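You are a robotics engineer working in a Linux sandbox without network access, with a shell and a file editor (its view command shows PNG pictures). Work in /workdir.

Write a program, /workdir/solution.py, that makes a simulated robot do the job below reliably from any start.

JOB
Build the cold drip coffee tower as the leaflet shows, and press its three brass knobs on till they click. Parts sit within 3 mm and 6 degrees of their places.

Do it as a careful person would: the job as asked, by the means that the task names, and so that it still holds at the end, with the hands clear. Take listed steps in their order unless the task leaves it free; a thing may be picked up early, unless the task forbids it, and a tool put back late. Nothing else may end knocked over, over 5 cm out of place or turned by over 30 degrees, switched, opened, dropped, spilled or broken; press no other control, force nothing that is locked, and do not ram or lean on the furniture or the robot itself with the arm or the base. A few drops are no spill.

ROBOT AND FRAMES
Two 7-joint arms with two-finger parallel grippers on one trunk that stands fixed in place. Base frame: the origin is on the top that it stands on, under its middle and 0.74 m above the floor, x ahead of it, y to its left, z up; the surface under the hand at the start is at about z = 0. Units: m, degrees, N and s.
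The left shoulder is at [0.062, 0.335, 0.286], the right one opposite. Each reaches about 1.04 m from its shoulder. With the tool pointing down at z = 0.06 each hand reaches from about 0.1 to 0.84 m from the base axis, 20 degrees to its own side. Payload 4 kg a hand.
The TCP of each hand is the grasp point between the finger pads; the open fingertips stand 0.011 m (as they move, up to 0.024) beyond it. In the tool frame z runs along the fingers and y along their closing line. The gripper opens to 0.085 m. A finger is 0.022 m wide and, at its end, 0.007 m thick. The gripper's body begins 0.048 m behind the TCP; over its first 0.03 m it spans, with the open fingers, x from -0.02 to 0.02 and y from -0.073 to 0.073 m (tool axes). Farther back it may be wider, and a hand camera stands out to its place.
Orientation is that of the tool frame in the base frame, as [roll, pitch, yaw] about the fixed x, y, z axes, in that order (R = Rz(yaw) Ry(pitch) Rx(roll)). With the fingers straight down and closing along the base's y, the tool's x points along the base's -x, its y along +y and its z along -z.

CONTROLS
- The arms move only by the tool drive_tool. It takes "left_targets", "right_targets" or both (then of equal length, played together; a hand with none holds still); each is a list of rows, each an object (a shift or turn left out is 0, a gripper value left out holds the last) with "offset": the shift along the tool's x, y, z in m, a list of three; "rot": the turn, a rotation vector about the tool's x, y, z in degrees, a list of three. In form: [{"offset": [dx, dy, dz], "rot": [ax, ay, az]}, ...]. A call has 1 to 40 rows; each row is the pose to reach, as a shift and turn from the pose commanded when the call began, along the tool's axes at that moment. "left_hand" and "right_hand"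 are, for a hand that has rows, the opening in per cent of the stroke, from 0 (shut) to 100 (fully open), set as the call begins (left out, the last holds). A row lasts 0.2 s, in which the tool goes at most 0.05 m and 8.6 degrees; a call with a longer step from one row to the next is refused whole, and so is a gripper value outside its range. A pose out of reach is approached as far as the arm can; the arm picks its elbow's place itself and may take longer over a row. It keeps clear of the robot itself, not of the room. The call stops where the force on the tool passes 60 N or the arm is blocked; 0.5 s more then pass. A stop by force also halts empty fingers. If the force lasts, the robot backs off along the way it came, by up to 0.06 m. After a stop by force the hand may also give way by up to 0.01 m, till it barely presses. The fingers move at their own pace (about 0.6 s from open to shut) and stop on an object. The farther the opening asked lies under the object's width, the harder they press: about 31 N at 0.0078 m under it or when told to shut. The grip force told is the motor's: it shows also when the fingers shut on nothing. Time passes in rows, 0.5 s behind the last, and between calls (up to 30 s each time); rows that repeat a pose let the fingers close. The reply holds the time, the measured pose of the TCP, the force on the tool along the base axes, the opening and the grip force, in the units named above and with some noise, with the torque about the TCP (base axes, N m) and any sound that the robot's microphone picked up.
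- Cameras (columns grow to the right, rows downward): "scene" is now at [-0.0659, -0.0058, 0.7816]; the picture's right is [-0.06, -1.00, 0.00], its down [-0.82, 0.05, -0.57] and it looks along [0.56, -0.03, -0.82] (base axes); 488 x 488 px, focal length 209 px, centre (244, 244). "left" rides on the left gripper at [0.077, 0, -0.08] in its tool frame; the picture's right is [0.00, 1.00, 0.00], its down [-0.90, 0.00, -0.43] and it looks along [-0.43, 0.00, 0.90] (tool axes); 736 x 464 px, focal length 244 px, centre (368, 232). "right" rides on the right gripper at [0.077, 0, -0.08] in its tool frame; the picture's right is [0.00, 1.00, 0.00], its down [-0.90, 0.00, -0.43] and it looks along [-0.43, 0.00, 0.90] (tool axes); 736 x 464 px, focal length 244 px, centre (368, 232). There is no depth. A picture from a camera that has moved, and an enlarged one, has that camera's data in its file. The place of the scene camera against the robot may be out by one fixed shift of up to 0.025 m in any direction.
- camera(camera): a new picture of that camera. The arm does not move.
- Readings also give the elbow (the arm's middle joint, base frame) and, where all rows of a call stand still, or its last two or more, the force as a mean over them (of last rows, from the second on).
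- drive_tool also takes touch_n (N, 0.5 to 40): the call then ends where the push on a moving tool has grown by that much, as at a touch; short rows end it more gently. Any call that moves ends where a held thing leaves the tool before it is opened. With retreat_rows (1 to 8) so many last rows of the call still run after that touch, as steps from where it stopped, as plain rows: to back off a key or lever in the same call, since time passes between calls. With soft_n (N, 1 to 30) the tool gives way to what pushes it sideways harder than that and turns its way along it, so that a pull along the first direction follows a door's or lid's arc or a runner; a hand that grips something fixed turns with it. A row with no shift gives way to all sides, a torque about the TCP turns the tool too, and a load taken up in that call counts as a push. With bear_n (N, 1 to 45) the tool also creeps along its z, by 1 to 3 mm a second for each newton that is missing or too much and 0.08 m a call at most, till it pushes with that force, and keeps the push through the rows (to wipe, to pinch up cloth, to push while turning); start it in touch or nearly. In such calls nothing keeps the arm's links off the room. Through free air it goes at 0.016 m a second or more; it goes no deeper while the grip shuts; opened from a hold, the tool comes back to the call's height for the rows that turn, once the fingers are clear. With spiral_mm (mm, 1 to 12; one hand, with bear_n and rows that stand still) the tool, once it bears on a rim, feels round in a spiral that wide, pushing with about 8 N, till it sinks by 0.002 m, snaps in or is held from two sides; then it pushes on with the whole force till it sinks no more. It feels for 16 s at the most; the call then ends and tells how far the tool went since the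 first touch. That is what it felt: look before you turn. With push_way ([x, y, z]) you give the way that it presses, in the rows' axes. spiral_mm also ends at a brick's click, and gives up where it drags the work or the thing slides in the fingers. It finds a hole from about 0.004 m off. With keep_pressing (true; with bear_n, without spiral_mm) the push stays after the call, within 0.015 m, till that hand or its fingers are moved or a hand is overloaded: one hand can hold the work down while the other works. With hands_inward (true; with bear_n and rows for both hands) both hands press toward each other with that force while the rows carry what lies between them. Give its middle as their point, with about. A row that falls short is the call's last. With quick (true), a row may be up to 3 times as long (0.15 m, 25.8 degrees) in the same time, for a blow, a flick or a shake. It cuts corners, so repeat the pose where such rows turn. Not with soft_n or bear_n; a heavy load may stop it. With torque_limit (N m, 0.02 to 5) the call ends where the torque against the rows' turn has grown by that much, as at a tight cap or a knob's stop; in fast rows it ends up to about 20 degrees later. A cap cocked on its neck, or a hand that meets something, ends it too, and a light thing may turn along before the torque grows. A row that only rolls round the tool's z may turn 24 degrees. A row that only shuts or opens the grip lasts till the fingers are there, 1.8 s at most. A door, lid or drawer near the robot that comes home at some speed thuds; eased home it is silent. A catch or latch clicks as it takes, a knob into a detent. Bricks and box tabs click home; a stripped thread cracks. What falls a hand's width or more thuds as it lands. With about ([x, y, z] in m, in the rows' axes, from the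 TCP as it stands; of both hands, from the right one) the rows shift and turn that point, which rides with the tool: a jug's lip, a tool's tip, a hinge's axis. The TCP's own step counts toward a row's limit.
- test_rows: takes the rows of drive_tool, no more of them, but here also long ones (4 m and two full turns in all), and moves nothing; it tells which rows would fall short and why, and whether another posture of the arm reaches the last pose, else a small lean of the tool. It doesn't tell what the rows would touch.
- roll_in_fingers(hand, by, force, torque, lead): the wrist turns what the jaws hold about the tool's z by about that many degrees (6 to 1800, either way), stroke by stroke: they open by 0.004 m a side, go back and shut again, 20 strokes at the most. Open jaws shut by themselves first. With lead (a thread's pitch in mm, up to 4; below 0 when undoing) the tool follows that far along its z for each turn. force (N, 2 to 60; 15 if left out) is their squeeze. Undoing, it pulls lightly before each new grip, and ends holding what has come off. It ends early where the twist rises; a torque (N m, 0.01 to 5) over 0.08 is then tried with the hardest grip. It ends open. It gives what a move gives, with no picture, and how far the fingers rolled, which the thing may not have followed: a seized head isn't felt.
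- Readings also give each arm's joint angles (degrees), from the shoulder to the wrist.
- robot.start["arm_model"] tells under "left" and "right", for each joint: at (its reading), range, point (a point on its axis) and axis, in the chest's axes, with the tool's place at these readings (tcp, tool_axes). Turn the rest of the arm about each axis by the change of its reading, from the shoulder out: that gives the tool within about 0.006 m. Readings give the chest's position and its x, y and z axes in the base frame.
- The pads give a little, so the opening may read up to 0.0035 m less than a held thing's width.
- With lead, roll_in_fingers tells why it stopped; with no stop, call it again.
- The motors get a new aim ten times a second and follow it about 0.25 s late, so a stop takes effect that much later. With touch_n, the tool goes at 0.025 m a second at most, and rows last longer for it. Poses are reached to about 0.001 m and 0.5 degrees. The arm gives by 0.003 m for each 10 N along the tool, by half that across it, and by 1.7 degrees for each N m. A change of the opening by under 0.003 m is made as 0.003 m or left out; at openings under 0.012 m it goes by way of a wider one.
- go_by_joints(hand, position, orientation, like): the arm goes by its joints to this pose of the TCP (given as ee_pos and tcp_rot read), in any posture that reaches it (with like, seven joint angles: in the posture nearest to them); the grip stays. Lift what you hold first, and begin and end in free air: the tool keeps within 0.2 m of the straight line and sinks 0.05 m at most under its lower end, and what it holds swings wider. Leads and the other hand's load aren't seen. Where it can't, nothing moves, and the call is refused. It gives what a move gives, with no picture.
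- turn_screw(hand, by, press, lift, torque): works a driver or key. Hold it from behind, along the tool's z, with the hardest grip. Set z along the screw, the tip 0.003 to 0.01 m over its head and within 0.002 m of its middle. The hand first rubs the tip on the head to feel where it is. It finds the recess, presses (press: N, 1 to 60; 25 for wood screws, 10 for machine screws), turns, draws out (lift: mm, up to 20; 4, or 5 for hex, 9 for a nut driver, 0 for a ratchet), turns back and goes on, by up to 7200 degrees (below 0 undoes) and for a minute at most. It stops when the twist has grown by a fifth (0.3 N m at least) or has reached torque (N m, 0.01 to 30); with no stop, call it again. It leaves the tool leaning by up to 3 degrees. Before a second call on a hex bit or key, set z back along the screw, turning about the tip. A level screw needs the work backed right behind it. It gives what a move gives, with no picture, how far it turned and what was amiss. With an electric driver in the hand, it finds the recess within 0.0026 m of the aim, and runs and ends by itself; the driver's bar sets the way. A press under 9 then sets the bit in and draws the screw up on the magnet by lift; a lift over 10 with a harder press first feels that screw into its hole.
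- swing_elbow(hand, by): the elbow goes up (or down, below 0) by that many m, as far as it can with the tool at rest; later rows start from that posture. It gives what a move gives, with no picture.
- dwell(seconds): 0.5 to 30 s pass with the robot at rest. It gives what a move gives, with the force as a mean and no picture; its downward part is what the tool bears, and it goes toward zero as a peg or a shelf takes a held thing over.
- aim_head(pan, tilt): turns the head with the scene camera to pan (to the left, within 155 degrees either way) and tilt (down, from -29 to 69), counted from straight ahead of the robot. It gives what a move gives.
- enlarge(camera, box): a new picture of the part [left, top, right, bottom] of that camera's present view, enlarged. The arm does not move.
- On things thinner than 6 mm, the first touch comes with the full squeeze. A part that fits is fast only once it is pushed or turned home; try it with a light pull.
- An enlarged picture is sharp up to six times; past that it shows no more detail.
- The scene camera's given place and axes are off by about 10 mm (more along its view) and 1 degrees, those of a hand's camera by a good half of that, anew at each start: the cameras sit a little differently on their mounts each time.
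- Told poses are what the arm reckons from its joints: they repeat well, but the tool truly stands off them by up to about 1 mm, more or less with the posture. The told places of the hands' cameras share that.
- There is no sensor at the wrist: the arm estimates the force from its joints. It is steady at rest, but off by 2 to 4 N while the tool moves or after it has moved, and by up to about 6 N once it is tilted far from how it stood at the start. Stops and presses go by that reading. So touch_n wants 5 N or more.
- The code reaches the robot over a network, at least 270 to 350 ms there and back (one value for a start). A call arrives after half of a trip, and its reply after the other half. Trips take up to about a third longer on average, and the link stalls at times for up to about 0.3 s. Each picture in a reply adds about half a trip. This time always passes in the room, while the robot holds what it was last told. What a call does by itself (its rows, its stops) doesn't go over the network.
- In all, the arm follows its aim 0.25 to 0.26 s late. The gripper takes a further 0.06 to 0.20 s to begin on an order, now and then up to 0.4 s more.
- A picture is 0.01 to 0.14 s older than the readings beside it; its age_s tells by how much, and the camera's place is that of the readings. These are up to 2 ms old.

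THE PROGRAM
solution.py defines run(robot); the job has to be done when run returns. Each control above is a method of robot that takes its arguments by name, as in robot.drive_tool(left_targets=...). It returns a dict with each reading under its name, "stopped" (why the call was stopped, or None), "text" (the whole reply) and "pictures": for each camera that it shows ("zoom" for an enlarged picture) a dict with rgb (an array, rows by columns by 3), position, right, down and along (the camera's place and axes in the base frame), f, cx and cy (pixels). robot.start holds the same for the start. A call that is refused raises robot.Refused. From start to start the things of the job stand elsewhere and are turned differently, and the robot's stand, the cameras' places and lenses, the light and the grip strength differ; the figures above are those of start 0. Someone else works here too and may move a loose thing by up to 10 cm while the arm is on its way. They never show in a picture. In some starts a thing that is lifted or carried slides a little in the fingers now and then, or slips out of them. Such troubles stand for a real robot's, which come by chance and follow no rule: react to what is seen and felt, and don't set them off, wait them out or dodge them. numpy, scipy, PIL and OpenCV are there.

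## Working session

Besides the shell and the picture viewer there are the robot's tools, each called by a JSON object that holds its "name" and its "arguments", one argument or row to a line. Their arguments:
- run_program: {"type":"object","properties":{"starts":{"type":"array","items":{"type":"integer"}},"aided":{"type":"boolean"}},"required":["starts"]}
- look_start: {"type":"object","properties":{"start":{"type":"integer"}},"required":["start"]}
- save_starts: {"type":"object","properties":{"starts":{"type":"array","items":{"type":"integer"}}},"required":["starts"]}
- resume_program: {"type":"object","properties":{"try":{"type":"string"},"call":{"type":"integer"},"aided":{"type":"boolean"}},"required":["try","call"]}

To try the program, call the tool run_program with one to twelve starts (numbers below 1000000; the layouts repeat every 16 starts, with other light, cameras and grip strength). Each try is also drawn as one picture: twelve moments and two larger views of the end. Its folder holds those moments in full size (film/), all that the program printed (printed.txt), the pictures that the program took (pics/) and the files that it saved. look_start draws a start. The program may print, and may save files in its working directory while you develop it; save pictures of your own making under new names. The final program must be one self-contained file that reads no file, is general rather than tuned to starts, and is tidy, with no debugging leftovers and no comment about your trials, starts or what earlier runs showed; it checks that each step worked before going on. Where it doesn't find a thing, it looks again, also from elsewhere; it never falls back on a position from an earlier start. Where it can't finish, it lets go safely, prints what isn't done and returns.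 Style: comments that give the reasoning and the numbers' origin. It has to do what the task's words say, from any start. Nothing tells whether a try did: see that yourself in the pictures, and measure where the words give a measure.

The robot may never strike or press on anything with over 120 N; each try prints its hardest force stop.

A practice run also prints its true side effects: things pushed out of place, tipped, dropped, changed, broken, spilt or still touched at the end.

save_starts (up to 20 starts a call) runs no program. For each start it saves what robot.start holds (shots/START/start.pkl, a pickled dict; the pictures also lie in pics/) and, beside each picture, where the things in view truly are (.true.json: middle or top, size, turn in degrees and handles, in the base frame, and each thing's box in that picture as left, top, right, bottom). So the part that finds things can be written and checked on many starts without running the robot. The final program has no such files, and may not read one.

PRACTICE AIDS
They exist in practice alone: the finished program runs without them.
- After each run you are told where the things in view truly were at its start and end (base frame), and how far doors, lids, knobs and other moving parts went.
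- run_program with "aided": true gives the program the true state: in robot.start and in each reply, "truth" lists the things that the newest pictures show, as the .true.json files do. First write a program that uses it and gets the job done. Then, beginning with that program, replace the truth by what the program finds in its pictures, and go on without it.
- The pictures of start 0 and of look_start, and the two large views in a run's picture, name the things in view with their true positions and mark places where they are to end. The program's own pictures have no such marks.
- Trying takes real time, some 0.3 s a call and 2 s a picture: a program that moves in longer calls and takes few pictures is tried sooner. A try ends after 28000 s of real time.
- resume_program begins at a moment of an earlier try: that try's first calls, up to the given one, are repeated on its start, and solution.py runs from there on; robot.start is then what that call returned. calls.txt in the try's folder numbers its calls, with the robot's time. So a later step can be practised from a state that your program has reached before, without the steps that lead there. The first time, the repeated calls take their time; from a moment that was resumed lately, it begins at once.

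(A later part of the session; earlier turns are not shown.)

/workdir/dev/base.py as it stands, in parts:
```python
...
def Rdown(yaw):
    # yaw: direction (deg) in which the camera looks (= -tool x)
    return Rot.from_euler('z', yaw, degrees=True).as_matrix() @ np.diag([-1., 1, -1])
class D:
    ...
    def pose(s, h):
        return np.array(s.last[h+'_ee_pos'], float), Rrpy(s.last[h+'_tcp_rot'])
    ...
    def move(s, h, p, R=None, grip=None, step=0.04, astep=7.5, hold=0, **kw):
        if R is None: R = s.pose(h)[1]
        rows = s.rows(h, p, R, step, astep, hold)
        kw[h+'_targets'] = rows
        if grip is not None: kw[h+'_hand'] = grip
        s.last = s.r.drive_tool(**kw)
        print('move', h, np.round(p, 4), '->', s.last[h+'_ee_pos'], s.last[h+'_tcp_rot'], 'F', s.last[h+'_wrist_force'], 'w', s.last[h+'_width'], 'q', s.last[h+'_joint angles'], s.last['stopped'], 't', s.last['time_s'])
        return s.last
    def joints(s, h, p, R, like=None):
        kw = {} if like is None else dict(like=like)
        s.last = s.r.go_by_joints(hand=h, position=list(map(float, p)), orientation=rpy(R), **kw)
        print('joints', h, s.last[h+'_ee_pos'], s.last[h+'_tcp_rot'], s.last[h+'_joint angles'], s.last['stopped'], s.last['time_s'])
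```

{"name": "run_program", "arguments": {
  "starts": [0],
  "aided": true
}}

```text
start 0: the program ran to its end; ended at 15 s after 11 calls; force stops 0; side effects: none; picture: runs/004_start0/film.png
truly, at the start (base frame, m): long post middle [0.626, -0.364, 0.071], turned 135.0 degrees; short post middle [0.322, -0.06, 0.061], turned 135.0 degrees; long post middle [0.587, -0.325, 0.071], turned 135.0 degrees; short post middle [0.283, -0.021, 0.061], turned 135.0 degrees; long post middle [0.548, -0.286, 0.071], turned 135.0 degrees; short post middle [0.244, 0.018, 0.061], turned 135.0 degrees; tower shelf middle [0.755, -0.334, 0.027], turned 135.0 degrees; tower shelf middle [0.271, 0.151, 0.027], turned 135.0 degrees; coffee beaker middle [0.454, -0.278, 0.047], turned -99.0 degrees; amber grounds cup middle [0.59, -0.242, 0.039], turned 109.0 degrees; spreader sieve middle [0.656, -0.028, 0.037], turned 55.0 degrees; blue water bowl middle [0.481, 0.064, 0.046], turned 135.0 degrees; valve needle middle [0.407, -0.003, 0.045], turned 135.0 degrees; bowl lid middle [0.463, 0.163, 0.022], turned 111.0 degrees; brass knob middle [0.404, 0.044, 0.018], turned -45.0 degrees; brass knob middle [0.342, -0.098, 0.018], turned 107.0 degrees
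truly, at the end (base frame, m): long post middle [0.626, -0.364, 0.071], turned 135.0 degrees; short post middle [0.322, -0.06, 0.061], turned 135.0 degrees; long post middle [0.587, -0.325, 0.071], turned 135.0 degrees; short post middle [0.283, -0.021, 0.061], turned 135.0 degrees; long post middle [0.548, -0.286, 0.071], turned 135.0 degrees; short post middle [0.244, 0.018, 0.061], turned 135.0 degrees; tower shelf middle [0.755, -0.334, 0.027], turned 135.0 degrees; tower shelf middle [0.271, 0.151, 0.027], turned 135.0 degrees; coffee beaker middle [0.454, -0.278, 0.047], turned -99.0 degrees; amber grounds cup middle [0.59, -0.242, 0.039], turned 109.0 degrees; spreader sieve middle [0.656, -0.028, 0.037], turned 55.0 degrees; blue water bowl middle [0.481, 0.064, 0.046], turned 135.0 degrees; valve needle middle [0.407, -0.003, 0.045], turned 135.0 degrees; bowl lid middle [0.463, 0.163, 0.022], turned 111.0 degrees; brass knob middle [0.404, 0.044, 0.018], turned -45.0 degrees; brass knob middle [0.342, -0.098, 0.018], turned 107.0 degrees
 [0.022, 0.032]}, {'name': 'coffee beaker', 'centre': [0.454, -0.278, 0.047], 'size': [0.056, 0.056, 0.084], 'yaw': -99.0, 'tilt': 15, 'foot_top_z': [-0.003, 0.098]}, {'name': 'amber grounds cup', 'centre': [0.59, -0.242, 0.039], 'size': [0.054, 0.054, 0.062], 'yaw': 109.0, 'tilt': 0, 'foot_top_z': [0.008, 0.07]}, {'name': 'spreader sieve', 'centre': [0.656, -0.028, 0.037], 'size': [0.045, 0.045, 0.058], 'yaw': 55.0, 'tilt': 0, 'foot_top_z': [0.008, 0.066]}, {'name': 'blue water bowl', 'centre': [0.481, 0.064, 0.046], 'size': [0.058, 0.058, 0.076], 'yaw': 135.0, 'tilt': 0, 'foot_top_z': [0.008, 0.084]}, {'name': 'valve needle', 'centre': [0.407, -0.003, 0.045], 'size': [0.014, 0.014, 0.07], 'yaw': 135.0, 'tilt': 0, 'foot_top_z':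 [0.01, 0.08]}, {'name': 'bowl lid', 'centre': [0.463, 0.163, 0.022], 'size': [0.058, 0.058, 0.028], 'yaw': 111.0, 'tilt': 0, 'foot_top_z': [0.008, 0.036]}, {'name': 'brass knob', 'centre': [0.404, 0.044, 0.018], 'size': [0.018, 0.018, 0.019], 'yaw': -45.0, 'tilt': 0, 'foot_top_z': [0.008, 0.027]}, {'name': 'brass knob', 'centre': [0.342, -0.098, 0.018], 'size': [0.018, 0.018, 0.019], 'yaw': 107.0, 'tilt': 0, 'foot_top_z': [0.008, 0.027]}]
{'position': array([ 0.665 , -0.3611,  0.3402]), 'right': array([ 0.562 , -0.8272, -0.002 ]), 'down': array([-0.526 , -0.3593,  0.7709]), 'along': array([-0.6384, -0.4321, -0.6371]), 'f': 404.7, 'cx': 364.7, 'cy': 384.5, 'age_s': 0.026, 'rgb': (464, 736, 3)} None
{'position': array([ 0.665 , -0.3611,  0.3402]), 'right': array([ 0.562 , -0.8272, -0.002 ]), 'down': array([-0.526 , -0.3593,  0.7708]), 'along': array([-0.6384, -0.4322, -0.6371]), 'f': 809.4, 'cx': 725.9, 'cy': 768.9, 'age_s': 0.024, 'rgb': (464, 736, 3)} None
{'position': array([ 0.665 , -0.361 ,  0.3401]), 'right': array([ 0.562 , -0.8272, -0.0021]), 'down': array([-0.5259, -0.3593,  0.7709]), 'along': array([-0.6384, -0.4322, -0.637 ]), 'f': 809.4, 'cx': -3.2, 'cy': 768.9, 'age_s': 0.028, 'rgb': (464, 736, 3)} None
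{'position': array([ 0.665 , -0.3611,  0.3402]), 'right': array([ 0.5619, -0.8272, -0.002 ]), 'down': array([-0.5259, -0.3592,  0.7709]), 'along': array([-0.6385, -0.4322, -0.637 ]), 'f': 809.4, 'cx': 725.9, 'cy': 304.9, 'age_s': 0.043, 'rgb': (464, 736, 3)} None
{'position': array([ 0.665 , -0.3611,  0.3402]), 'right': array([ 0.562 , -0.8272, -0.002 ]), 'down': array([-0.5259, -0.3593,  0.7709]), 'along': array([-0.6384, -0.4322, -0.637 ]), 'f': 809.4, 'cx': -3.2, 'cy': 304.9, 'age_s': 0.037, 'rgb': (464, 736, 3)} None
```

```bash
cd /workdir; ls runs/004_start0/pics; grep -E "^move|would" runs/004_start0/printed.txt
```

```text
000_left.json
000_left.png
000_right.json
000_right.png
000_scene.json
000_scene.png
008_right.json
008_right.png
009_zoom.json
009_zoom.png
010_zoom.json
010_zoom.png
011_zoom.json
011_zoom.png
012_zoom.json
012_zoom.png
013_zoom.json
013_zoom.png
move right [ 0.48 -0.39  0.4 ] -> [0.4793, -0.3903, 0.4003] [180.0, -0.3, -180.0] F [-0.4, -3.1, 0.7] w 0.0853 q [-146.4, -37.8, -85.8, 69.8, -39.8, 108.6, -133.1] None t 1.6
move right [ 0.52 -0.39  0.38] -> [0.5207, -0.3897, 0.3798] [-179.9, -0.2, -72.8] F [0.3, -1.9, 0.4] w 0.0853 q [-155.6, -30.7, -114.9, 66.1, -27.9, 98.5, -40.1] None t 5.5
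move right [ 0.56 -0.39  0.36] -> [0.5602, -0.3904, 0.3605] [180.0, -0.1, 33.8] F [0.4, -1.8, -0.1] w 0.0853 q [-166.1, -31.8, -133.3, 60.8, -22.8, 95.7, 59.6] None t 9.4
move right [ 0.58 -0.42  0.3 ] -> [0.5796, -0.4195, 0.2998] [-179.8, 24.9, 34.3] F [0.4, -1.5, -1.9] w 0.0853 q [-170.3, -52.6, -132.2, 38.0, -15.5, 113.3, 57.9] None t 11.5
```

View /workdir/runs/004_start0/film.png

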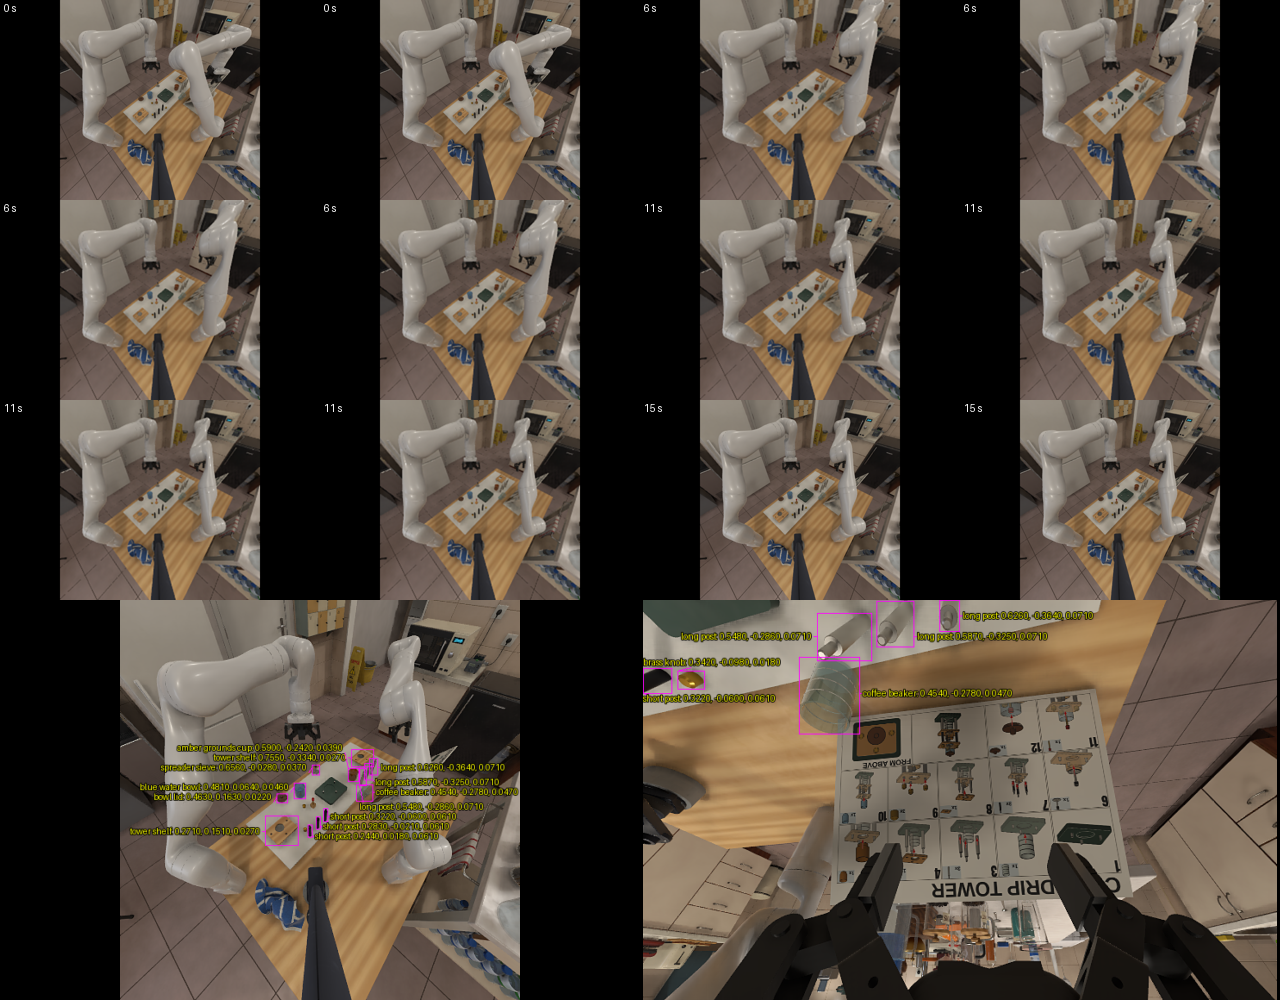

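```bash
cd /workdir; cat runs/004_start0/calls.txt; cat > dev/e1.py <<'E'
def run(robot):
    d = D(robot)
    R = Rdown(-146) @ Rot.from_euler('y', -32, degrees=True).as_matrix()
    d.move('right', [0.545, -0.445, 0.33], R)
    r = robot.camera(camera='right')
    for j in range(3):
      for i in range(3):
        x=200+125*i; y=20+85*j
        r = robot.enlarge(camera='right', box=[x,y,x+160,y+101])
E
cat dev/base.py dev/e1.py > solution.py
```

```text
1 1.6 s drive_tool
2 5.5 s drive_tool
3 9.4 s drive_tool
4 9.8 s test_rows
5 11.5 s drive_tool
6 11.9 s camera
7 12.4 s enlarge
8 13.1 s enlarge
9 13.6 s enlarge
10 14.2 s enlarge
11 14.8 s enlarge
```

{"name": "resume_program", "arguments": {
  "try": "004_start0",
  "call": 5
}}

```text
start 0: the program ran to its end; ended at 19 s after 11 calls; force stops 0; side effects: none; picture: runs/005_start0/film.png
truly, at the start (base frame, m): long post middle [0.626, -0.364, 0.071], turned 135.0 degrees; short post middle [0.322, -0.06, 0.061], turned 135.0 degrees; long post middle [0.587, -0.325, 0.071], turned 135.0 degrees; short post middle [0.283, -0.021, 0.061], turned 135.0 degrees; long post middle [0.548, -0.286, 0.071], turned 135.0 degrees; short post middle [0.244, 0.018, 0.061], turned 135.0 degrees; tower shelf middle [0.755, -0.334, 0.027], turned 135.0 degrees; tower shelf middle [0.271, 0.151, 0.027], turned 135.0 degrees; coffee beaker middle [0.454, -0.278, 0.047], turned -99.0 degrees; amber grounds cup middle [0.59, -0.242, 0.039], turned 109.0 degrees; spreader sieve middle [0.656, -0.028, 0.037], turned 55.0 degrees; blue water bowl middle [0.481, 0.064, 0.046], turned 135.0 degrees; valve needle middle [0.407, -0.003, 0.045], turned 135.0 degrees; bowl lid middle [0.463, 0.163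, 0.022], turned 111.0 degrees; brass knob middle [0.404, 0.044, 0.018], turned -45.0 degrees; brass knob middle [0.342, -0.098, 0.018], turned 107.0 degrees
truly, at the end (base frame, m): long post middle [0.626, -0.364, 0.071], turned 135.0 degrees; short post middle [0.322, -0.06, 0.061], turned 135.0 degrees; long post middle [0.587, -0.325, 0.071], turned 135.0 degrees; short post middle [0.283, -0.021, 0.061], turned 135.0 degrees; long post middle [0.548, -0.286, 0.071], turned 135.0 degrees; short post middle [0.244, 0.018, 0.061], turned 135.0 degrees; tower shelf middle [0.755, -0.334, 0.027], turned 135.0 degrees; tower shelf middle [0.271, 0.151, 0.027], turned 135.0 degrees; coffee beaker middle [0.454, -0.278, 0.047], turned -99.0 degrees; amber grounds cup middle [0.59, -0.242, 0.039], turned 109.0 degrees; spreader sieve middle [0.656, -0.028, 0.037], turned 55.0 degrees; blue water bowl middle [0.481, 0.064, 0.046], turned 135.0 degrees; valve needle middle [0.407, -0.003, 0.045], turned 135.0 degrees; bowl lid middle [0.463, 0.163, 0.022], turned 111.0 degrees; brass knob middle [0.404, 0.044, 0.018], turned -45.0 degrees; brass knob middle [0.342, -0.098, 0.018], turned 107.0 degrees
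move right [ 0.545 -0.445  0.33 ] -> [0.5455, -0.445, 0.3299] [179.9, 31.6, 33.7] F [0.2, -1.1, -2.9] w 0.0853 q [-170.0, -51.7, -129.1, 38.5, -10.1, 117.3, 62.4] None t 12.8
```

```bash
cd /workdir; ls runs/005_start0/pics; python3 -c "
from PIL import Image
import glob
f=sorted(glob.glob('runs/005_start0/pics/*zoom.png'))
ims=[Image.open(x) for x in f]
print([i.size for i in ims])
for j in range(3):
  W=Image.new('RGB',(3*736,464))
  for i in range(3): W.paste(ims[3*j+i],(i*736,0))
  W.rotate(180).save(f'pics/leaf{j}.png')
Image.open(sorted(glob.glob('runs/005_start0/pics/*right.png'))[-1]).rotate(180).resize((1472,928),Image.LANCZOS).save('pics/leaf.png')
"
```

```text
009_right.json
009_right.png
010_zoom.json
010_zoom.png
011_zoom.json
011_zoom.png
012_zoom.json
012_zoom.png
013_zoom.json
013_zoom.png
014_zoom.json
014_zoom.png
015_zoom.json
015_zoom.png
017_zoom.json
017_zoom.png
018_zoom.json
018_zoom.png
019_zoom.json
019_zoom.png
[(736, 464), (736, 464), (736, 464), (736, 464), (736, 464), (736, 464), (736, 464), (736, 464), (736, 464)]
```

View /workdir/pics/leaf.png

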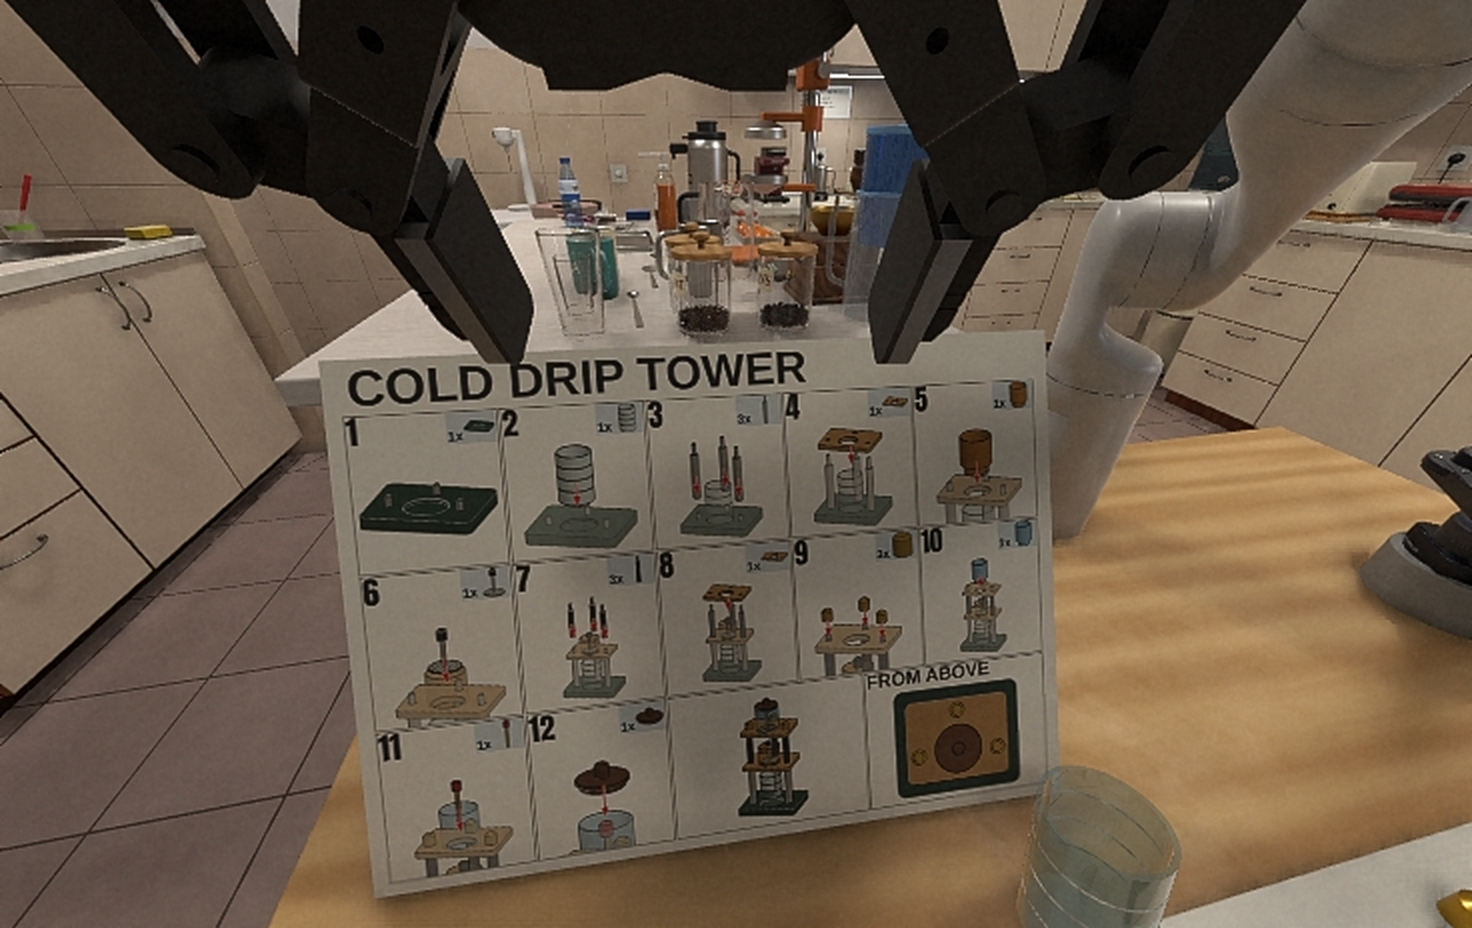

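View /workdir/pics/leaf2.png

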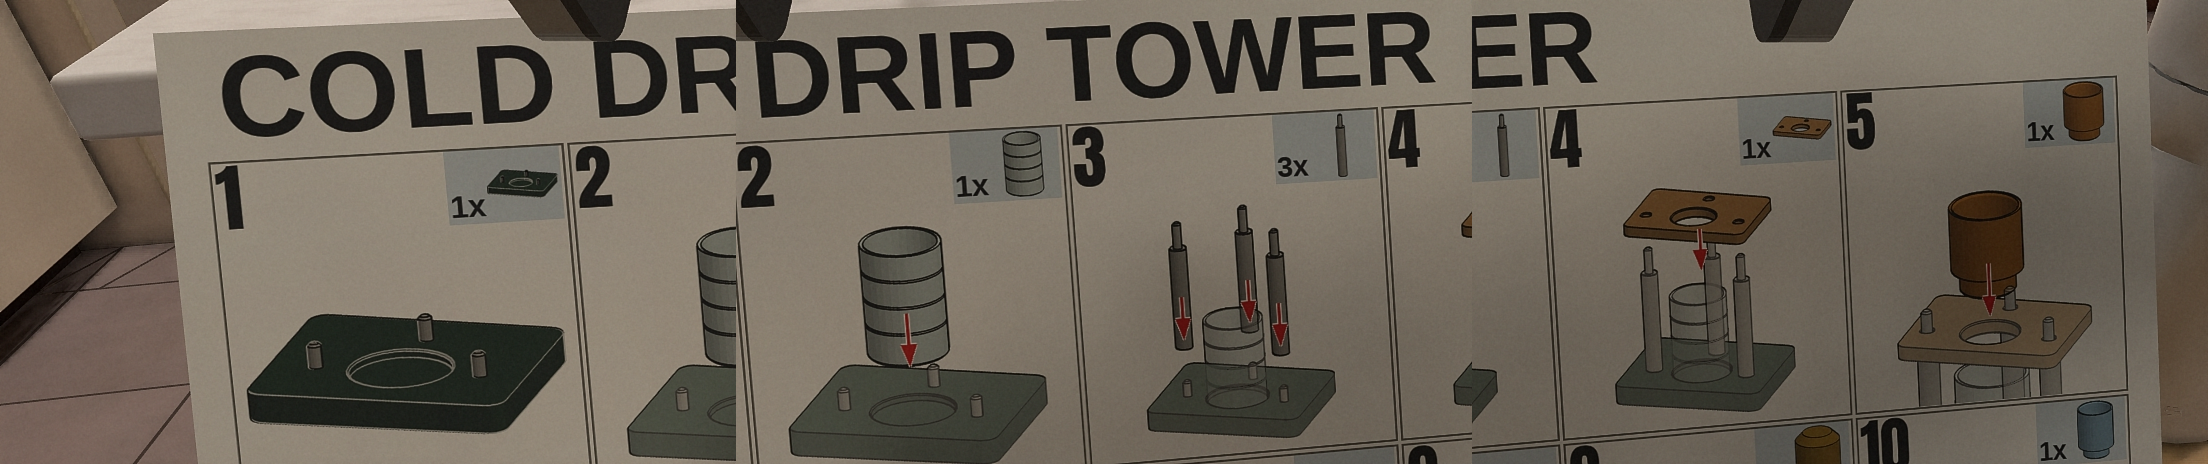

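View /workdir/pics/leaf1.png

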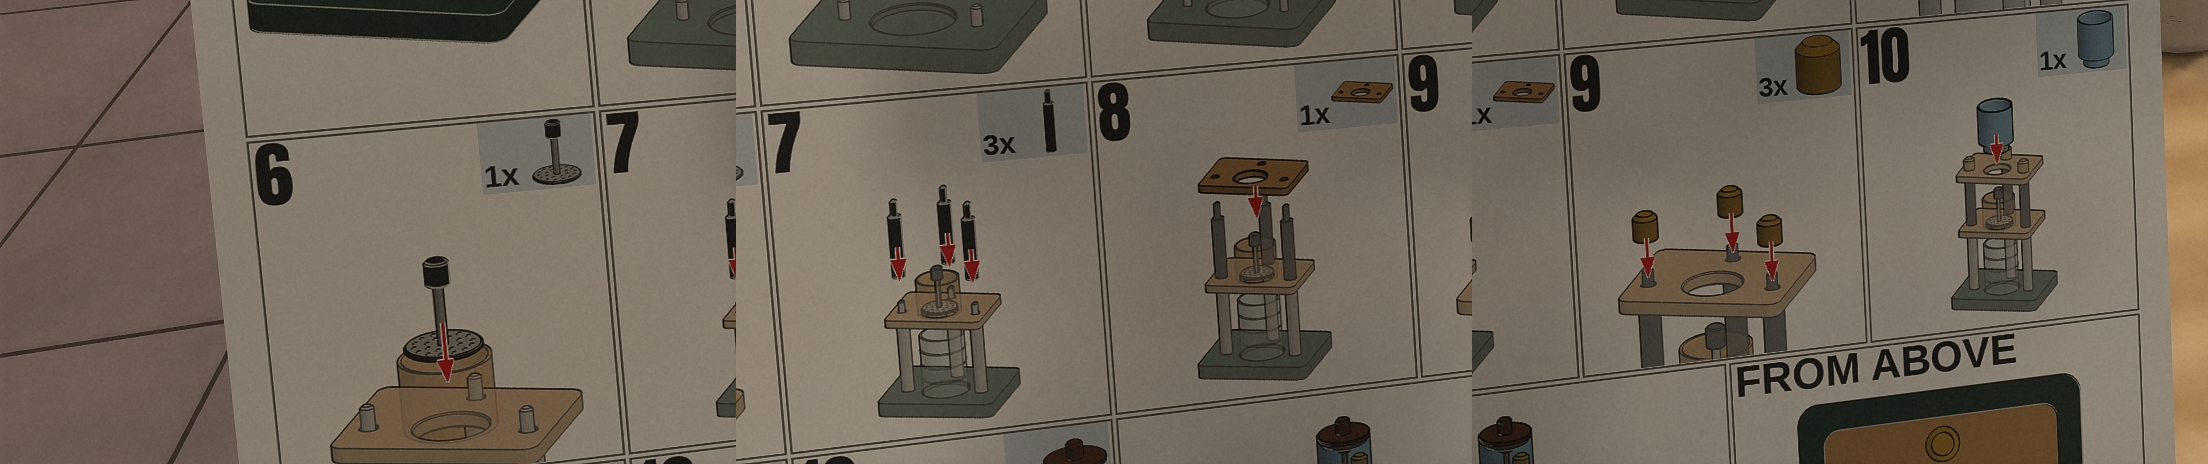

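View /workdir/pics/leaf0.png

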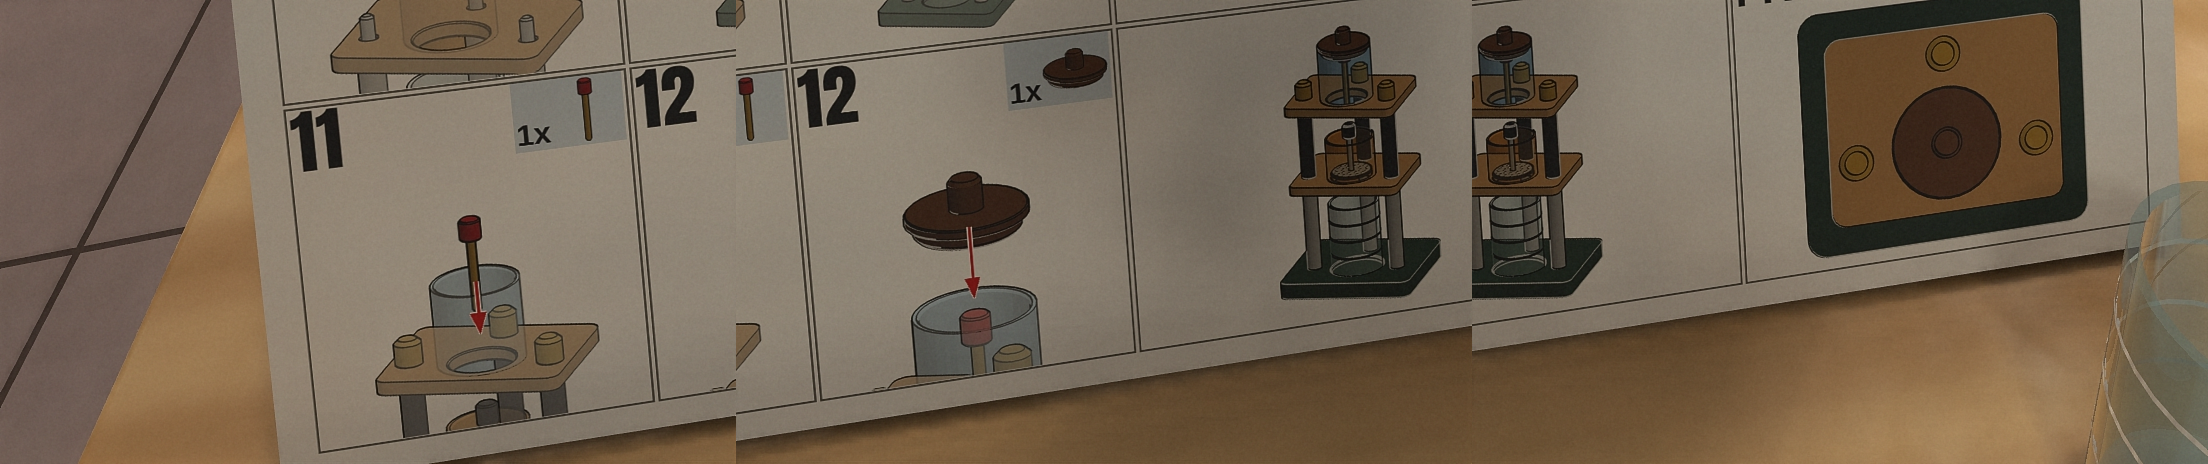

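```bash
cd /workdir; cat >> dev/base.py <<'E'
    def ik(s, h, p, R, q0):
        m = s.r.start['arm_model'][h] if 'arm_model' in s.r.start else None
        return ik(m, p, R, q0)
    def zoom(s, cam, P, half=None, z=6):
        pic = s.pic[cam]
        v = np.array(P) - pic['position']
        u = pic['cx'] + pic['f']*(v@pic['right'])/(v@pic['along']); w = pic['cy'] + pic['f']*(v@pic['down'])/(v@pic['along'])
        H, W = pic['rgb'].shape[:2]
        a, b = W/z/2, H/z/2
        u = min(max(u, a), W-a); w = min(max(w, b), H-b)
        return s.r.enlarge(camera=cam, box=[int(u-a), int(w-b), int(u-a)+int(2*a+.5), int(w-b)+int(2*b+.5)])['pictures']['zoom']
    def cam(s, cam):
        if not hasattr(s, 'pic'): s.pic = {}
        r = s.r.camera(camera=cam); s.pic[cam] = r['pictures'][cam]
        return s.pic[cam]
    def keep(s, name, pic, h):
        pickle.dump(dict(pic=pic, p=s.pose(h)[0], R=s.pose(h)[1], q=s.last[h+'_joint angles'], w=s.last[h+'_width']), open(name+'.pkl', 'wb'))
        cv2.imwrite(name+'.png', pic['rgb'][:, :, ::-1])
def fk(m, q):
    R = np.eye(3); t = np.zeros(3); ax=[]; pt=[]
    for a, c, d in zip(m['axis'], m['point'], np.radians(np.array(q) - m['at'])):
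        a = np.array(a)/np.linalg.norm(a); c = np.array(c)
        ax.append(R@a); pt.append(R@c+t)
        Q = Rot.from_rotvec(a*d).as_matrix()
        t = t + R@(c - Q@c); R = R@Q
    off = np.array([0,0,0.2858])
    return R@np.array(m['tcp'])+t+off, R@np.array(m['tool_axes']).T, np.array(ax), np.array(pt)+off
def ik(m, p, R, q0):
    q = np.array(q0, float); rg = np.array(m['range'])
    for i in range(200):
        pp, RR, ax, pt = fk(m, q)
        e = np.r_[np.array(p)-pp, 0.3*Rot.from_matrix(R@RR.T).as_rotvec()]
        if np.linalg.norm(e) < 1e-4: break
        J = np.vstack([np.cross(ax, pp-pt).T, 0.3*ax.T])
        dq = J.T@np.linalg.solve(J@J.T+1e-4*np.eye(6), e)
        dq *= min(1, 0.2/np.abs(dq).max())
        q = np.clip(q+np.degrees(dq), rg[:,0]+2, rg[:,1]-2)
    return q, np.linalg.norm(e)
CAMP = np.array([0.077, 0, -0.08])
def view(P, dist, yaw, tilt, up=0):
    # tool pose with camera axis (raised by up deg) through P; tilt = tool tilt towards looking direction
    R = Rdown(yaw) @ Rot.from_euler('y', -tilt, degrees=True).as_matrix()
    a = np.radians(25.5-up)
    al = R @ np.array([-np.sin(a), 0, np.cos(a)])
    return np.array(P) - dist*al - R@CAMP, R
E
cat > dev/e1.py <<'E'
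def run(robot):
    d = D(robot)
    d.move('left', [0.35, 0.40, 0.35])
    d.move('right', [0.40, -0.33, 0.36])
    m = robot.start['arm_model']['right']
    for q in ([0,30,0,80,0,70,0],[0,30,0,80,0,-70,0],[20,30,0,80,0,70,-90]):
        print(q, fk(m,q)[:2])
    R = Rdown(90)
    q, e = d.ik('right', [0.45,-0.25,0.33], R, [10,30,0,80,0,70,-90]); print(q, e)
    d.joints('right', [0.45,-0.25,0.33], R, like=q.tolist())
    B = [0.50,-0.12,0.025]
    for name, P, dist, yaw, tilt, zs in [
        ('base_a', B, 0.25, 135, -15, [2.2]),
        ('base_b', B, 0.27, 135, 25, [2.2]),
        ('bowl_a', [0.481,0.064,0.046], 0.25, 135, -15, [3.5]),
        ('bowl_b', [0.481,0.064,0.046], 0.27, 90, 35, [3.5]),
        ('needle', [0.407,-0.003,0.045], 0.27, 90, 35, [3.5]),
        ('lid', [0.463,0.163,0.022], 0.25, 90, 35, [5]),
        ('shelf_a', [0.271,0.151,0.027], 0.27, 135, -15, [2.5]),
        ('shelf_b', [0.271,0.151,0.027], 0.3, 90, 40, [3]),
        ]:
        p, R = view(P, dist, yaw, tilt)
        p0 = d.pose('right')[0]
        if np.linalg.norm(p0-p) > 0.1: d.move('right', [p0[0],p0[1],max(p0[2],0.2)]); d.move('right', [p[0],p[1],max(p[2],0.2)], R)
        d.move('right', p, R)
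        d.keep(name, d.cam('right'), 'right')
        for z in zs: d.keep(name+'_z', d.zoom('right', P, z=z), 'right')
E
cat dev/base.py dev/e1.py > solution.py; python3 - <<'E'
exec(open('/workdir/dev/base.py').read())
B = [0.50,-0.12,0.025]
for name, P, dist, yaw, tilt, zs in [
        ('base_a', B, 0.25, 135, -15, [2.2]),
        ('base_b', B, 0.27, 135, 25, [2.2]),
        ('bowl_a', [0.481,0.064,0.046], 0.25, 135, -15, [3.5]),
        ('bowl_b', [0.481,0.064,0.046], 0.27, 90, 35, [3.5]),
        ('needle', [0.407,-0.003,0.045], 0.27, 90, 35, [3.5]),
        ('lid', [0.463,0.163,0.022], 0.25, 90, 35, [5]),
        ('shelf_a', [0.271,0.151,0.027], 0.27, 135, -15, [2.5]),
        ('shelf_b', [0.271,0.151,0.027], 0.3, 90, 40, [3]),
        ]:
    p,R=view(P,dist,yaw,tilt); print(name,p.round(3),R[:,2].round(2),(p+R@CAMP).round(3))
E
```

```text
base_a [ 0.494 -0.114  0.174] [ 0.18 -0.18 -0.97] [ 0.532 -0.152  0.271]
base_b [ 0.574 -0.194  0.157] [-0.3   0.3  -0.91] [ 0.647 -0.267  0.197]
bowl_a [0.475 0.07  0.195] [ 0.18 -0.18 -0.97] [0.513 0.032 0.292]
bowl_b [ 0.481 -0.062  0.158] [ 0.    0.57 -0.82] [ 0.481 -0.171  0.179]
needle [ 0.407 -0.129  0.157] [ 0.    0.57 -0.82] [ 0.407 -0.238  0.178]
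lid [0.463 0.054 0.124] [ 0.    0.57 -0.82] [ 0.463 -0.055  0.145]
shelf_a [0.268 0.154 0.195] [ 0.18 -0.18 -0.97] [0.306 0.116 0.292]
shelf_b [ 0.271 -0.012  0.14 ] [ 0.    0.64 -0.77] [ 0.271 -0.122  0.151]
```

```bash
cd /workdir; sed -i "s/\[0.271,0.151,0.027\], 0.3, 90, 40/[0.271,0.151,0.027], 0.35, 90, 40/" dev/e1.py; cat dev/base.py dev/e1.py > solution.py
```

```text
(no output)
```

{"name": "run_program", "arguments": {
  "starts": [0]
}}

```text
start 0: the program ran to its end; ended at 59 s after 41 calls; force stops 0; side effects: none; picture: runs/006_start0/film.png
truly, at the start (base frame, m): long post middle [0.626, -0.364, 0.071], turned 135.0 degrees; short post middle [0.322, -0.06, 0.061], turned 135.0 degrees; long post middle [0.587, -0.325, 0.071], turned 135.0 degrees; short post middle [0.283, -0.021, 0.061], turned 135.0 degrees; long post middle [0.548, -0.286, 0.071], turned 135.0 degrees; short post middle [0.244, 0.018, 0.061], turned 135.0 degrees; tower shelf middle [0.755, -0.334, 0.027], turned 135.0 degrees; tower shelf middle [0.271, 0.151, 0.027], turned 135.0 degrees; coffee beaker middle [0.454, -0.278, 0.047], turned -99.0 degrees; amber grounds cup middle [0.59, -0.242, 0.039], turned 109.0 degrees; spreader sieve middle [0.656, -0.028, 0.037], turned 55.0 degrees; blue water bowl middle [0.481, 0.064, 0.046], turned 135.0 degrees; valve needle middle [0.407, -0.003, 0.045], turned 135.0 degrees; bowl lid middle [0.463, 0.163, 0.022], turned 111.0 degrees; brass knob middle [0.404, 0.044, 0.018], turned -45.0 degrees; brass knob middle [0.342, -0.098, 0.018], turned 107.0 degrees
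truly, at the end (base frame, m): long post middle [0.626, -0.364, 0.071], turned 135.0 degrees; short post middle [0.322, -0.06, 0.061], turned 135.0 degrees; long post middle [0.587, -0.325, 0.071], turned 135.0 degrees; short post middle [0.283, -0.021, 0.061], turned 135.0 degrees; long post middle [0.548, -0.286, 0.071], turned 135.0 degrees; short post middle [0.244, 0.018, 0.061], turned 135.0 degrees; tower shelf middle [0.755, -0.334, 0.027], turned 135.0 degrees; tower shelf middle [0.271, 0.151, 0.027], turned 135.0 degrees; coffee beaker middle [0.454, -0.278, 0.047], turned -99.0 degrees; amber grounds cup middle [0.59, -0.242, 0.039], turned 109.0 degrees; spreader sieve middle [0.656, -0.028, 0.037], turned 55.0 degrees; blue water bowl middle [0.481, 0.064, 0.046], turned 135.0 degrees; valve needle middle [0.407, -0.003, 0.045], turned 135.0 degrees; bowl lid middle [0.463, 0.163, 0.022], turned 111.0 degrees; brass knob middle [0.404, 0.044, 0.018], turned -45.0 degrees; brass knob middle [0.342, -0.098, 0.018], turned 107.0 degrees
 0.0853 q [49.8, 42.4, -3.5, 65.4, 17.6, 74.9, -102.9] None t 28.1
move right [0.4753 0.0697 0.1946] -> [0.4745, 0.0696, 0.1944] [-179.9, -14.7, -44.7] F [0.8, -1.5, 0.9] w 0.0853 q [49.8, 42.2, -3.6, 67.2, 17.8, 73.2, -102.7] None t 29.3
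move right [0.4745 0.0696 0.2   ] -> [0.4744, 0.0694, 0.2001] [-179.9, -14.7, -44.7] F [1.5, -1.1, -0.6] w 0.0853 q [49.8, 41.9, -3.6, 66.7, 17.7, 74.0, -102.5] None t 31.5
move right [ 0.481 -0.062  0.2  ] -> [0.4812, -0.0621, 0.2005] [-179.7, 34.8, -89.9] F [-0.4, -1.3, 0.8] w 0.0853 q [-2.9, 29.1, -21.5, 103.2, -33.9, 44.5, -81.7] None t 34.3
move right [ 0.481  -0.062   0.1576] -> [0.4805, -0.0615, 0.157] [179.7, 34.8, -90.1] F [-0.2, -2.2, 0.6] w 0.0853 q [-3.2, 34.0, -22.3, 105.6, -35.5, 38.9, -77.3] None t 35.6
move right [ 0.407  -0.129   0.1566] -> [0.4072, -0.1296, 0.1563] [-179.9, 35.2, -90.0] F [0.3, -1.5, 0.6] w 0.0853 q [-17.8, 27.3, -28.2, 121.2, -40.0, 36.3, -64.2] None t 38.4
move right [ 0.4072 -0.1296  0.2   ] -> [0.4068, -0.1294, 0.2002] [-180.0, 35.1, -90.0] F [-0.2, 0.3, 1.7] w 0.0853 q [-17.2, 21.1, -26.7, 118.0, -37.7, 44.6, -69.9] None t 41.0
move right [0.463  0.0544 0.2   ] -> [0.4633, 0.0546, 0.2004] [179.9, 35.1, -90.1] F [0.2, -1.7, 0.8] w 0.0853 q [12.6, 31.8, -21.5, 98.5, -32.1, 37.8, -95.9] None t 43.0
move right [0.463  0.0544 0.1237] -> [0.4631, 0.0547, 0.1245] [179.9, 35.2, -90.0] F [-0.2, -1.6, 0.5] w 0.0853 q [9.8, 40.5, -25.9, 102.9, -33.9, 26.3, -88.7] None t 44.3
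move right [0.4631 0.0547 0.2   ] -> [0.4629, 0.0545, 0.1996] [-180.0, 35.0, -90.1] F [-0.3, -2.0, 0.2] w 0.0853 q [12.4, 31.9, -21.8, 98.8, -32.0, 37.4, -96.0] None t 46.9
move right [0.2678 0.1542 0.2   ] -> [0.2679, 0.1537, 0.1997] [180.0, -15.1, -45.0] F [1.9, -0.9, -0.2] w 0.0853 q [71.2, 39.8, -5.9, 71.2, 17.2, 77.7, -125.9] None t 49.6
move right [0.2678 0.1542 0.1953] -> [0.2677, 0.1542, 0.1946] [180.0, -15.0, -45.1] F [1.4, -1.4, 0.4] w 0.0853 q [71.1, 40.0, -5.9, 71.6, 17.1, 77.0, -126.1] None t 50.7
move right [0.2677 0.1542 0.2   ] -> [0.2676, 0.1538, 0.2007] [180.0, -15.0, -45.0] F [2.0, -1.5, -1.4] w 0.0853 q [71.1, 39.7, -5.9, 71.2, 17.0, 77.8, -125.8] None t 53.1
move right [ 0.271  -0.0571  0.2   ] -> [0.272, -0.0571, 0.2] [179.9, 40.0, -90.1] F [0.8, -1.2, 0.4] w 0.0853 q [-16.3, 11.2, -39.8, 139.0, -64.6, 33.0, -56.0] None t 56.4
move right [ 0.271  -0.0571  0.1604] -> [0.2714, -0.0565, 0.1597] [179.8, 40.0, -90.0] F [0.9, -0.2, 1.2] w 0.0853 q [-21.6, 24.7, -51.9, 142.5, -77.8, 17.1, -39.8] None t 57.7
```

```bash
cd /workdir; ls runs/006_start0; cat runs/006_start0/printed.txt
```

```text
base_a.pkl
base_a.png
base_a_z.pkl
base_a_z.png
base_b.pkl
base_b.png
base_b_z.pkl
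base_b_z.png
bowl_a.pkl
bowl_a.png
bowl_a_z.pkl
bowl_a_z.png
bowl_b.pkl
bowl_b.png
bowl_b_z.pkl
bowl_b_z.png
calls.txt
film
film.png
lid.pkl
lid.png
lid_z.pkl
lid_z.png
needle.pkl
needle.png
needle_z.pkl
needle_z.png
pics
printed.txt
shelf_a.pkl
shelf_a.png
shelf_a_z.pkl
shelf_a_z.png
shelf_b.pkl
shelf_b.png
shelf_b_z.pkl
shelf_b_z.png
solution.py
move left [0.35 0.4  0.35] -> [0.3497, 0.4001, 0.3503] [-179.6, 0.2, 180.0] F [0.8, -1.1, -1.3] w 0.0853 q [-94.3, 17.0, -98.9, 98.8, 16.5, 83.9, 173.2] None t 4.2
move right [ 0.4  -0.33  0.36] -> [0.3999, -0.3295, 0.3602] [-179.8, -0.1, -180.0] F [-0.1, -2.3, -0.6] w 0.0853 q [-123.9, -42.0, -66.3, 91.4, -39.0, 104.4, -127.0] None t 5.6
[0, 30, 0, 80, 0, 70, 0] (array([ 0.56586123, -0.32863091,  0.2332706 ]), array([[ 1.00000032e+00, -3.35206633e-05, -1.09565527e-06],
       [-3.37205910e-05, -1.00000036e+00,  9.43550624e-05],
       [-7.48837184e-07, -9.46350411e-05, -1.00000020e+00]]))
[0, 30, 0, 80, 0, -70, 0] (array([ 0.76478821, -0.32866779,  0.77986725]), array([[-7.66044207e-01, -6.08217875e-05,  6.42788585e-01],
       [ 5.86316276e-05, -1.00000037e+00, -2.47891361e-05],
       [ 6.42788394e-01,  1.90412138e-05,  7.66043892e-01]]))
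[20, 30, 0, 80, 0, 70, -90] (array([ 0.53482279, -0.15573674,  0.2332706 ]), array([[ 3.41988566e-01, -9.39704433e-01, -3.33009111e-05],
       [-9.39704455e-01, -3.41988771e-01,  8.82900197e-05],
       [-9.40050368e-05,  8.18818347e-07, -1.00000020e+00]]))
[  12.6101683    12.18350333    1.53399954   88.38046349   -0.32453386
   79.4386135  -101.05050433] 2.187593307577217e-05
joints right [0.4502, -0.2498, 0.3299] [-179.8, -0.1, -90.1] [10.9, 12.1, -0.9, 88.5, 0.4, 79.2, -101.9] None 12.7
move right [ 0.4502 -0.2498  0.3299] -> [0.4502, -0.2501, 0.3298] [-179.8, -0.1, -90.2] F [-0.2, -2.2, -0.2] w 0.0853 q [10.8, 12.1, -0.9, 88.5, 0.4, 79.2, -101.9] None t 13.7
move right [ 0.4943 -0.1143  0.2   ] -> [0.4935, -0.1133, 0.1998] [179.8, -14.7, -44.9] F [0.5, -1.9, 0.1] w 0.0853 q [30.9, 28.0, -7.0, 92.5, 20.8, 59.5, -92.7] None t 16.2
move right [ 0.4943 -0.1143  0.1736] -> [0.4937, -0.1146, 0.1743] [-179.7, -15.0, -45.2] F [-0.1, -2.1, 0.7] w 0.0853 q [31.5, 29.6, -6.1, 95.4, 22.0, 54.8, -94.7] None t 17.3
move right [ 0.4937 -0.1146  0.2   ] -> [0.4943, -0.1146, 0.2005] [-179.7, -15.0, -45.1] F [1.3, -0.9, -0.1] w 0.0853 q [31.2, 27.6, -6.5, 93.1, 21.0, 58.7, -92.9] None t 19.7
move right [ 0.5741 -0.1941  0.2   ] -> [0.5742, -0.1928, 0.1996] [179.9, 24.9, -44.5] F [-0.1, -0.4, -0.2] w 0.0853 q [-3.2, 48.5, -17.0, 59.3, -7.4, 88.5, -53.3] None t 21.8
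move right [ 0.5741 -0.1941  0.1568] -> [0.5739, -0.1951, 0.1564] [179.8, 24.9, -45.2] F [-0.1, -0.1, -0.4] w 0.0853 q [-3.5, 50.5, -16.4, 63.4, -7.3, 82.5, -52.0] None t 23.1
move right [ 0.5739 -0.1951  0.2   ] -> [0.5729, -0.1954, 0.2003] [179.8, 24.7, -45.2] F [0.3, -1.8, -1.0] w 0.0853 q [-3.2, 47.9, -16.3, 60.1, -7.8, 88.0, -53.3] None t 25.6
move right [0.4753 0.0697 0.2   ] -> [0.4778, 0.0706, 0.2019] [-179.9, -14.8, -45.6] F [1.2, -1.4, 0.0] w 0.0853 q [49.8, 42.4, -3.5, 65.4, 17.6, 74.9, -102.9] None t 28.1
move right [0.4753 0.0697 0.1946] -> [0.4745, 0.0696, 0.1944] [-179.9, -14.7, -44.7] F [0.8, -1.5, 0.9] w 0.0853 q [49.8, 42.2, -3.6, 67.2, 17.8, 73.2, -102.7] None t 29.3
move right [0.4745 0.0696 0.2   ] -> [0.4744, 0.0694, 0.2001] [-179.9, -14.7, -44.7] F [1.5, -1.1, -0.6] w 0.0853 q [49.8, 41.9, -3.6, 66.7, 17.7, 74.0, -102.5] None t 31.5
move right [ 0.481 -0.062  0.2  ] -> [0.4812, -0.0621, 0.2005] [-179.7, 34.8, -89.9] F [-0.4, -1.3, 0.8] w 0.0853 q [-2.9, 29.1, -21.5, 103.2, -33.9, 44.5, -81.7] None t 34.3
move right [ 0.481  -0.062   0.1576] -> [0.4805, -0.0615, 0.157] [179.7, 34.8, -90.1] F [-0.2, -2.2, 0.6] w 0.0853 q [-3.2, 34.0, -22.3, 105.6, -35.5, 38.9, -77.3] None t 35.6
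move right [ 0.407  -0.129   0.1566] -> [0.4072, -0.1296, 0.1563] [-179.9, 35.2, -90.0] F [0.3, -1.5, 0.6] w 0.0853 q [-17.8, 27.3, -28.2, 121.2, -40.0, 36.3, -64.2] None t 38.4
move right [ 0.4072 -0.1296  0.2   ] -> [0.4068, -0.1294, 0.2002] [-180.0, 35.1, -90.0] F [-0.2, 0.3, 1.7] w 0.0853 q [-17.2, 21.1, -26.7, 118.0, -37.7, 44.6, -69.9] None t 41.0
move right [0.463  0.0544 0.2   ] -> [0.4633, 0.0546, 0.2004] [179.9, 35.1, -90.1] F [0.2, -1.7, 0.8] w 0.0853 q [12.6, 31.8, -21.5, 98.5, -32.1, 37.8, -95.9] None t 43.0
move right [0.463  0.0544 0.1237] -> [0.4631, 0.0547, 0.1245] [179.9, 35.2, -90.0] F [-0.2, -1.6, 0.5] w 0.0853 q [9.8, 40.5, -25.9, 102.9, -33.9, 26.3, -88.7] None t 44.3
move right [0.4631 0.0547 0.2   ] -> [0.4629, 0.0545, 0.1996] [-180.0, 35.0, -90.1] F [-0.3, -2.0, 0.2] w 0.0853 q [12.4, 31.9, -21.8, 98.8, -32.0, 37.4, -96.0] None t 46.9
move right [0.2678 0.1542 0.2   ] -> [0.2679, 0.1537, 0.1997] [180.0, -15.1, -45.0] F [1.9, -0.9, -0.2] w 0.0853 q [71.2, 39.8, -5.9, 71.2, 17.2, 77.7, -125.9] None t 49.6
move right [0.2678 0.1542 0.1953] -> [0.2677, 0.1542, 0.1946] [180.0, -15.0, -45.1] F [1.4, -1.4, 0.4] w 0.0853 q [71.1, 40.0, -5.9, 71.6, 17.1, 77.0, -126.1] None t 50.7
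move right [0.2677 0.1542 0.2   ] -> [0.2676, 0.1538, 0.2007] [180.0, -15.0, -45.0] F [2.0, -1.5, -1.4] w 0.0853 q [71.1, 39.7, -5.9, 71.2, 17.0, 77.8, -125.8] None t 53.1
move right [ 0.271  -0.0571  0.2   ] -> [0.272, -0.0571, 0.2] [179.9, 40.0, -90.1] F [0.8, -1.2, 0.4] w 0.0853 q [-16.3, 11.2, -39.8, 139.0, -64.6, 33.0, -56.0] None t 56.4
move right [ 0.271  -0.0571  0.1604] -> [0.2714, -0.0565, 0.1597] [179.8, 40.0, -90.0] F [0.9, -0.2, 1.2] w 0.0853 q [-21.6, 24.7, -51.9, 142.5, -77.8, 17.1, -39.8] None t 57.7
```

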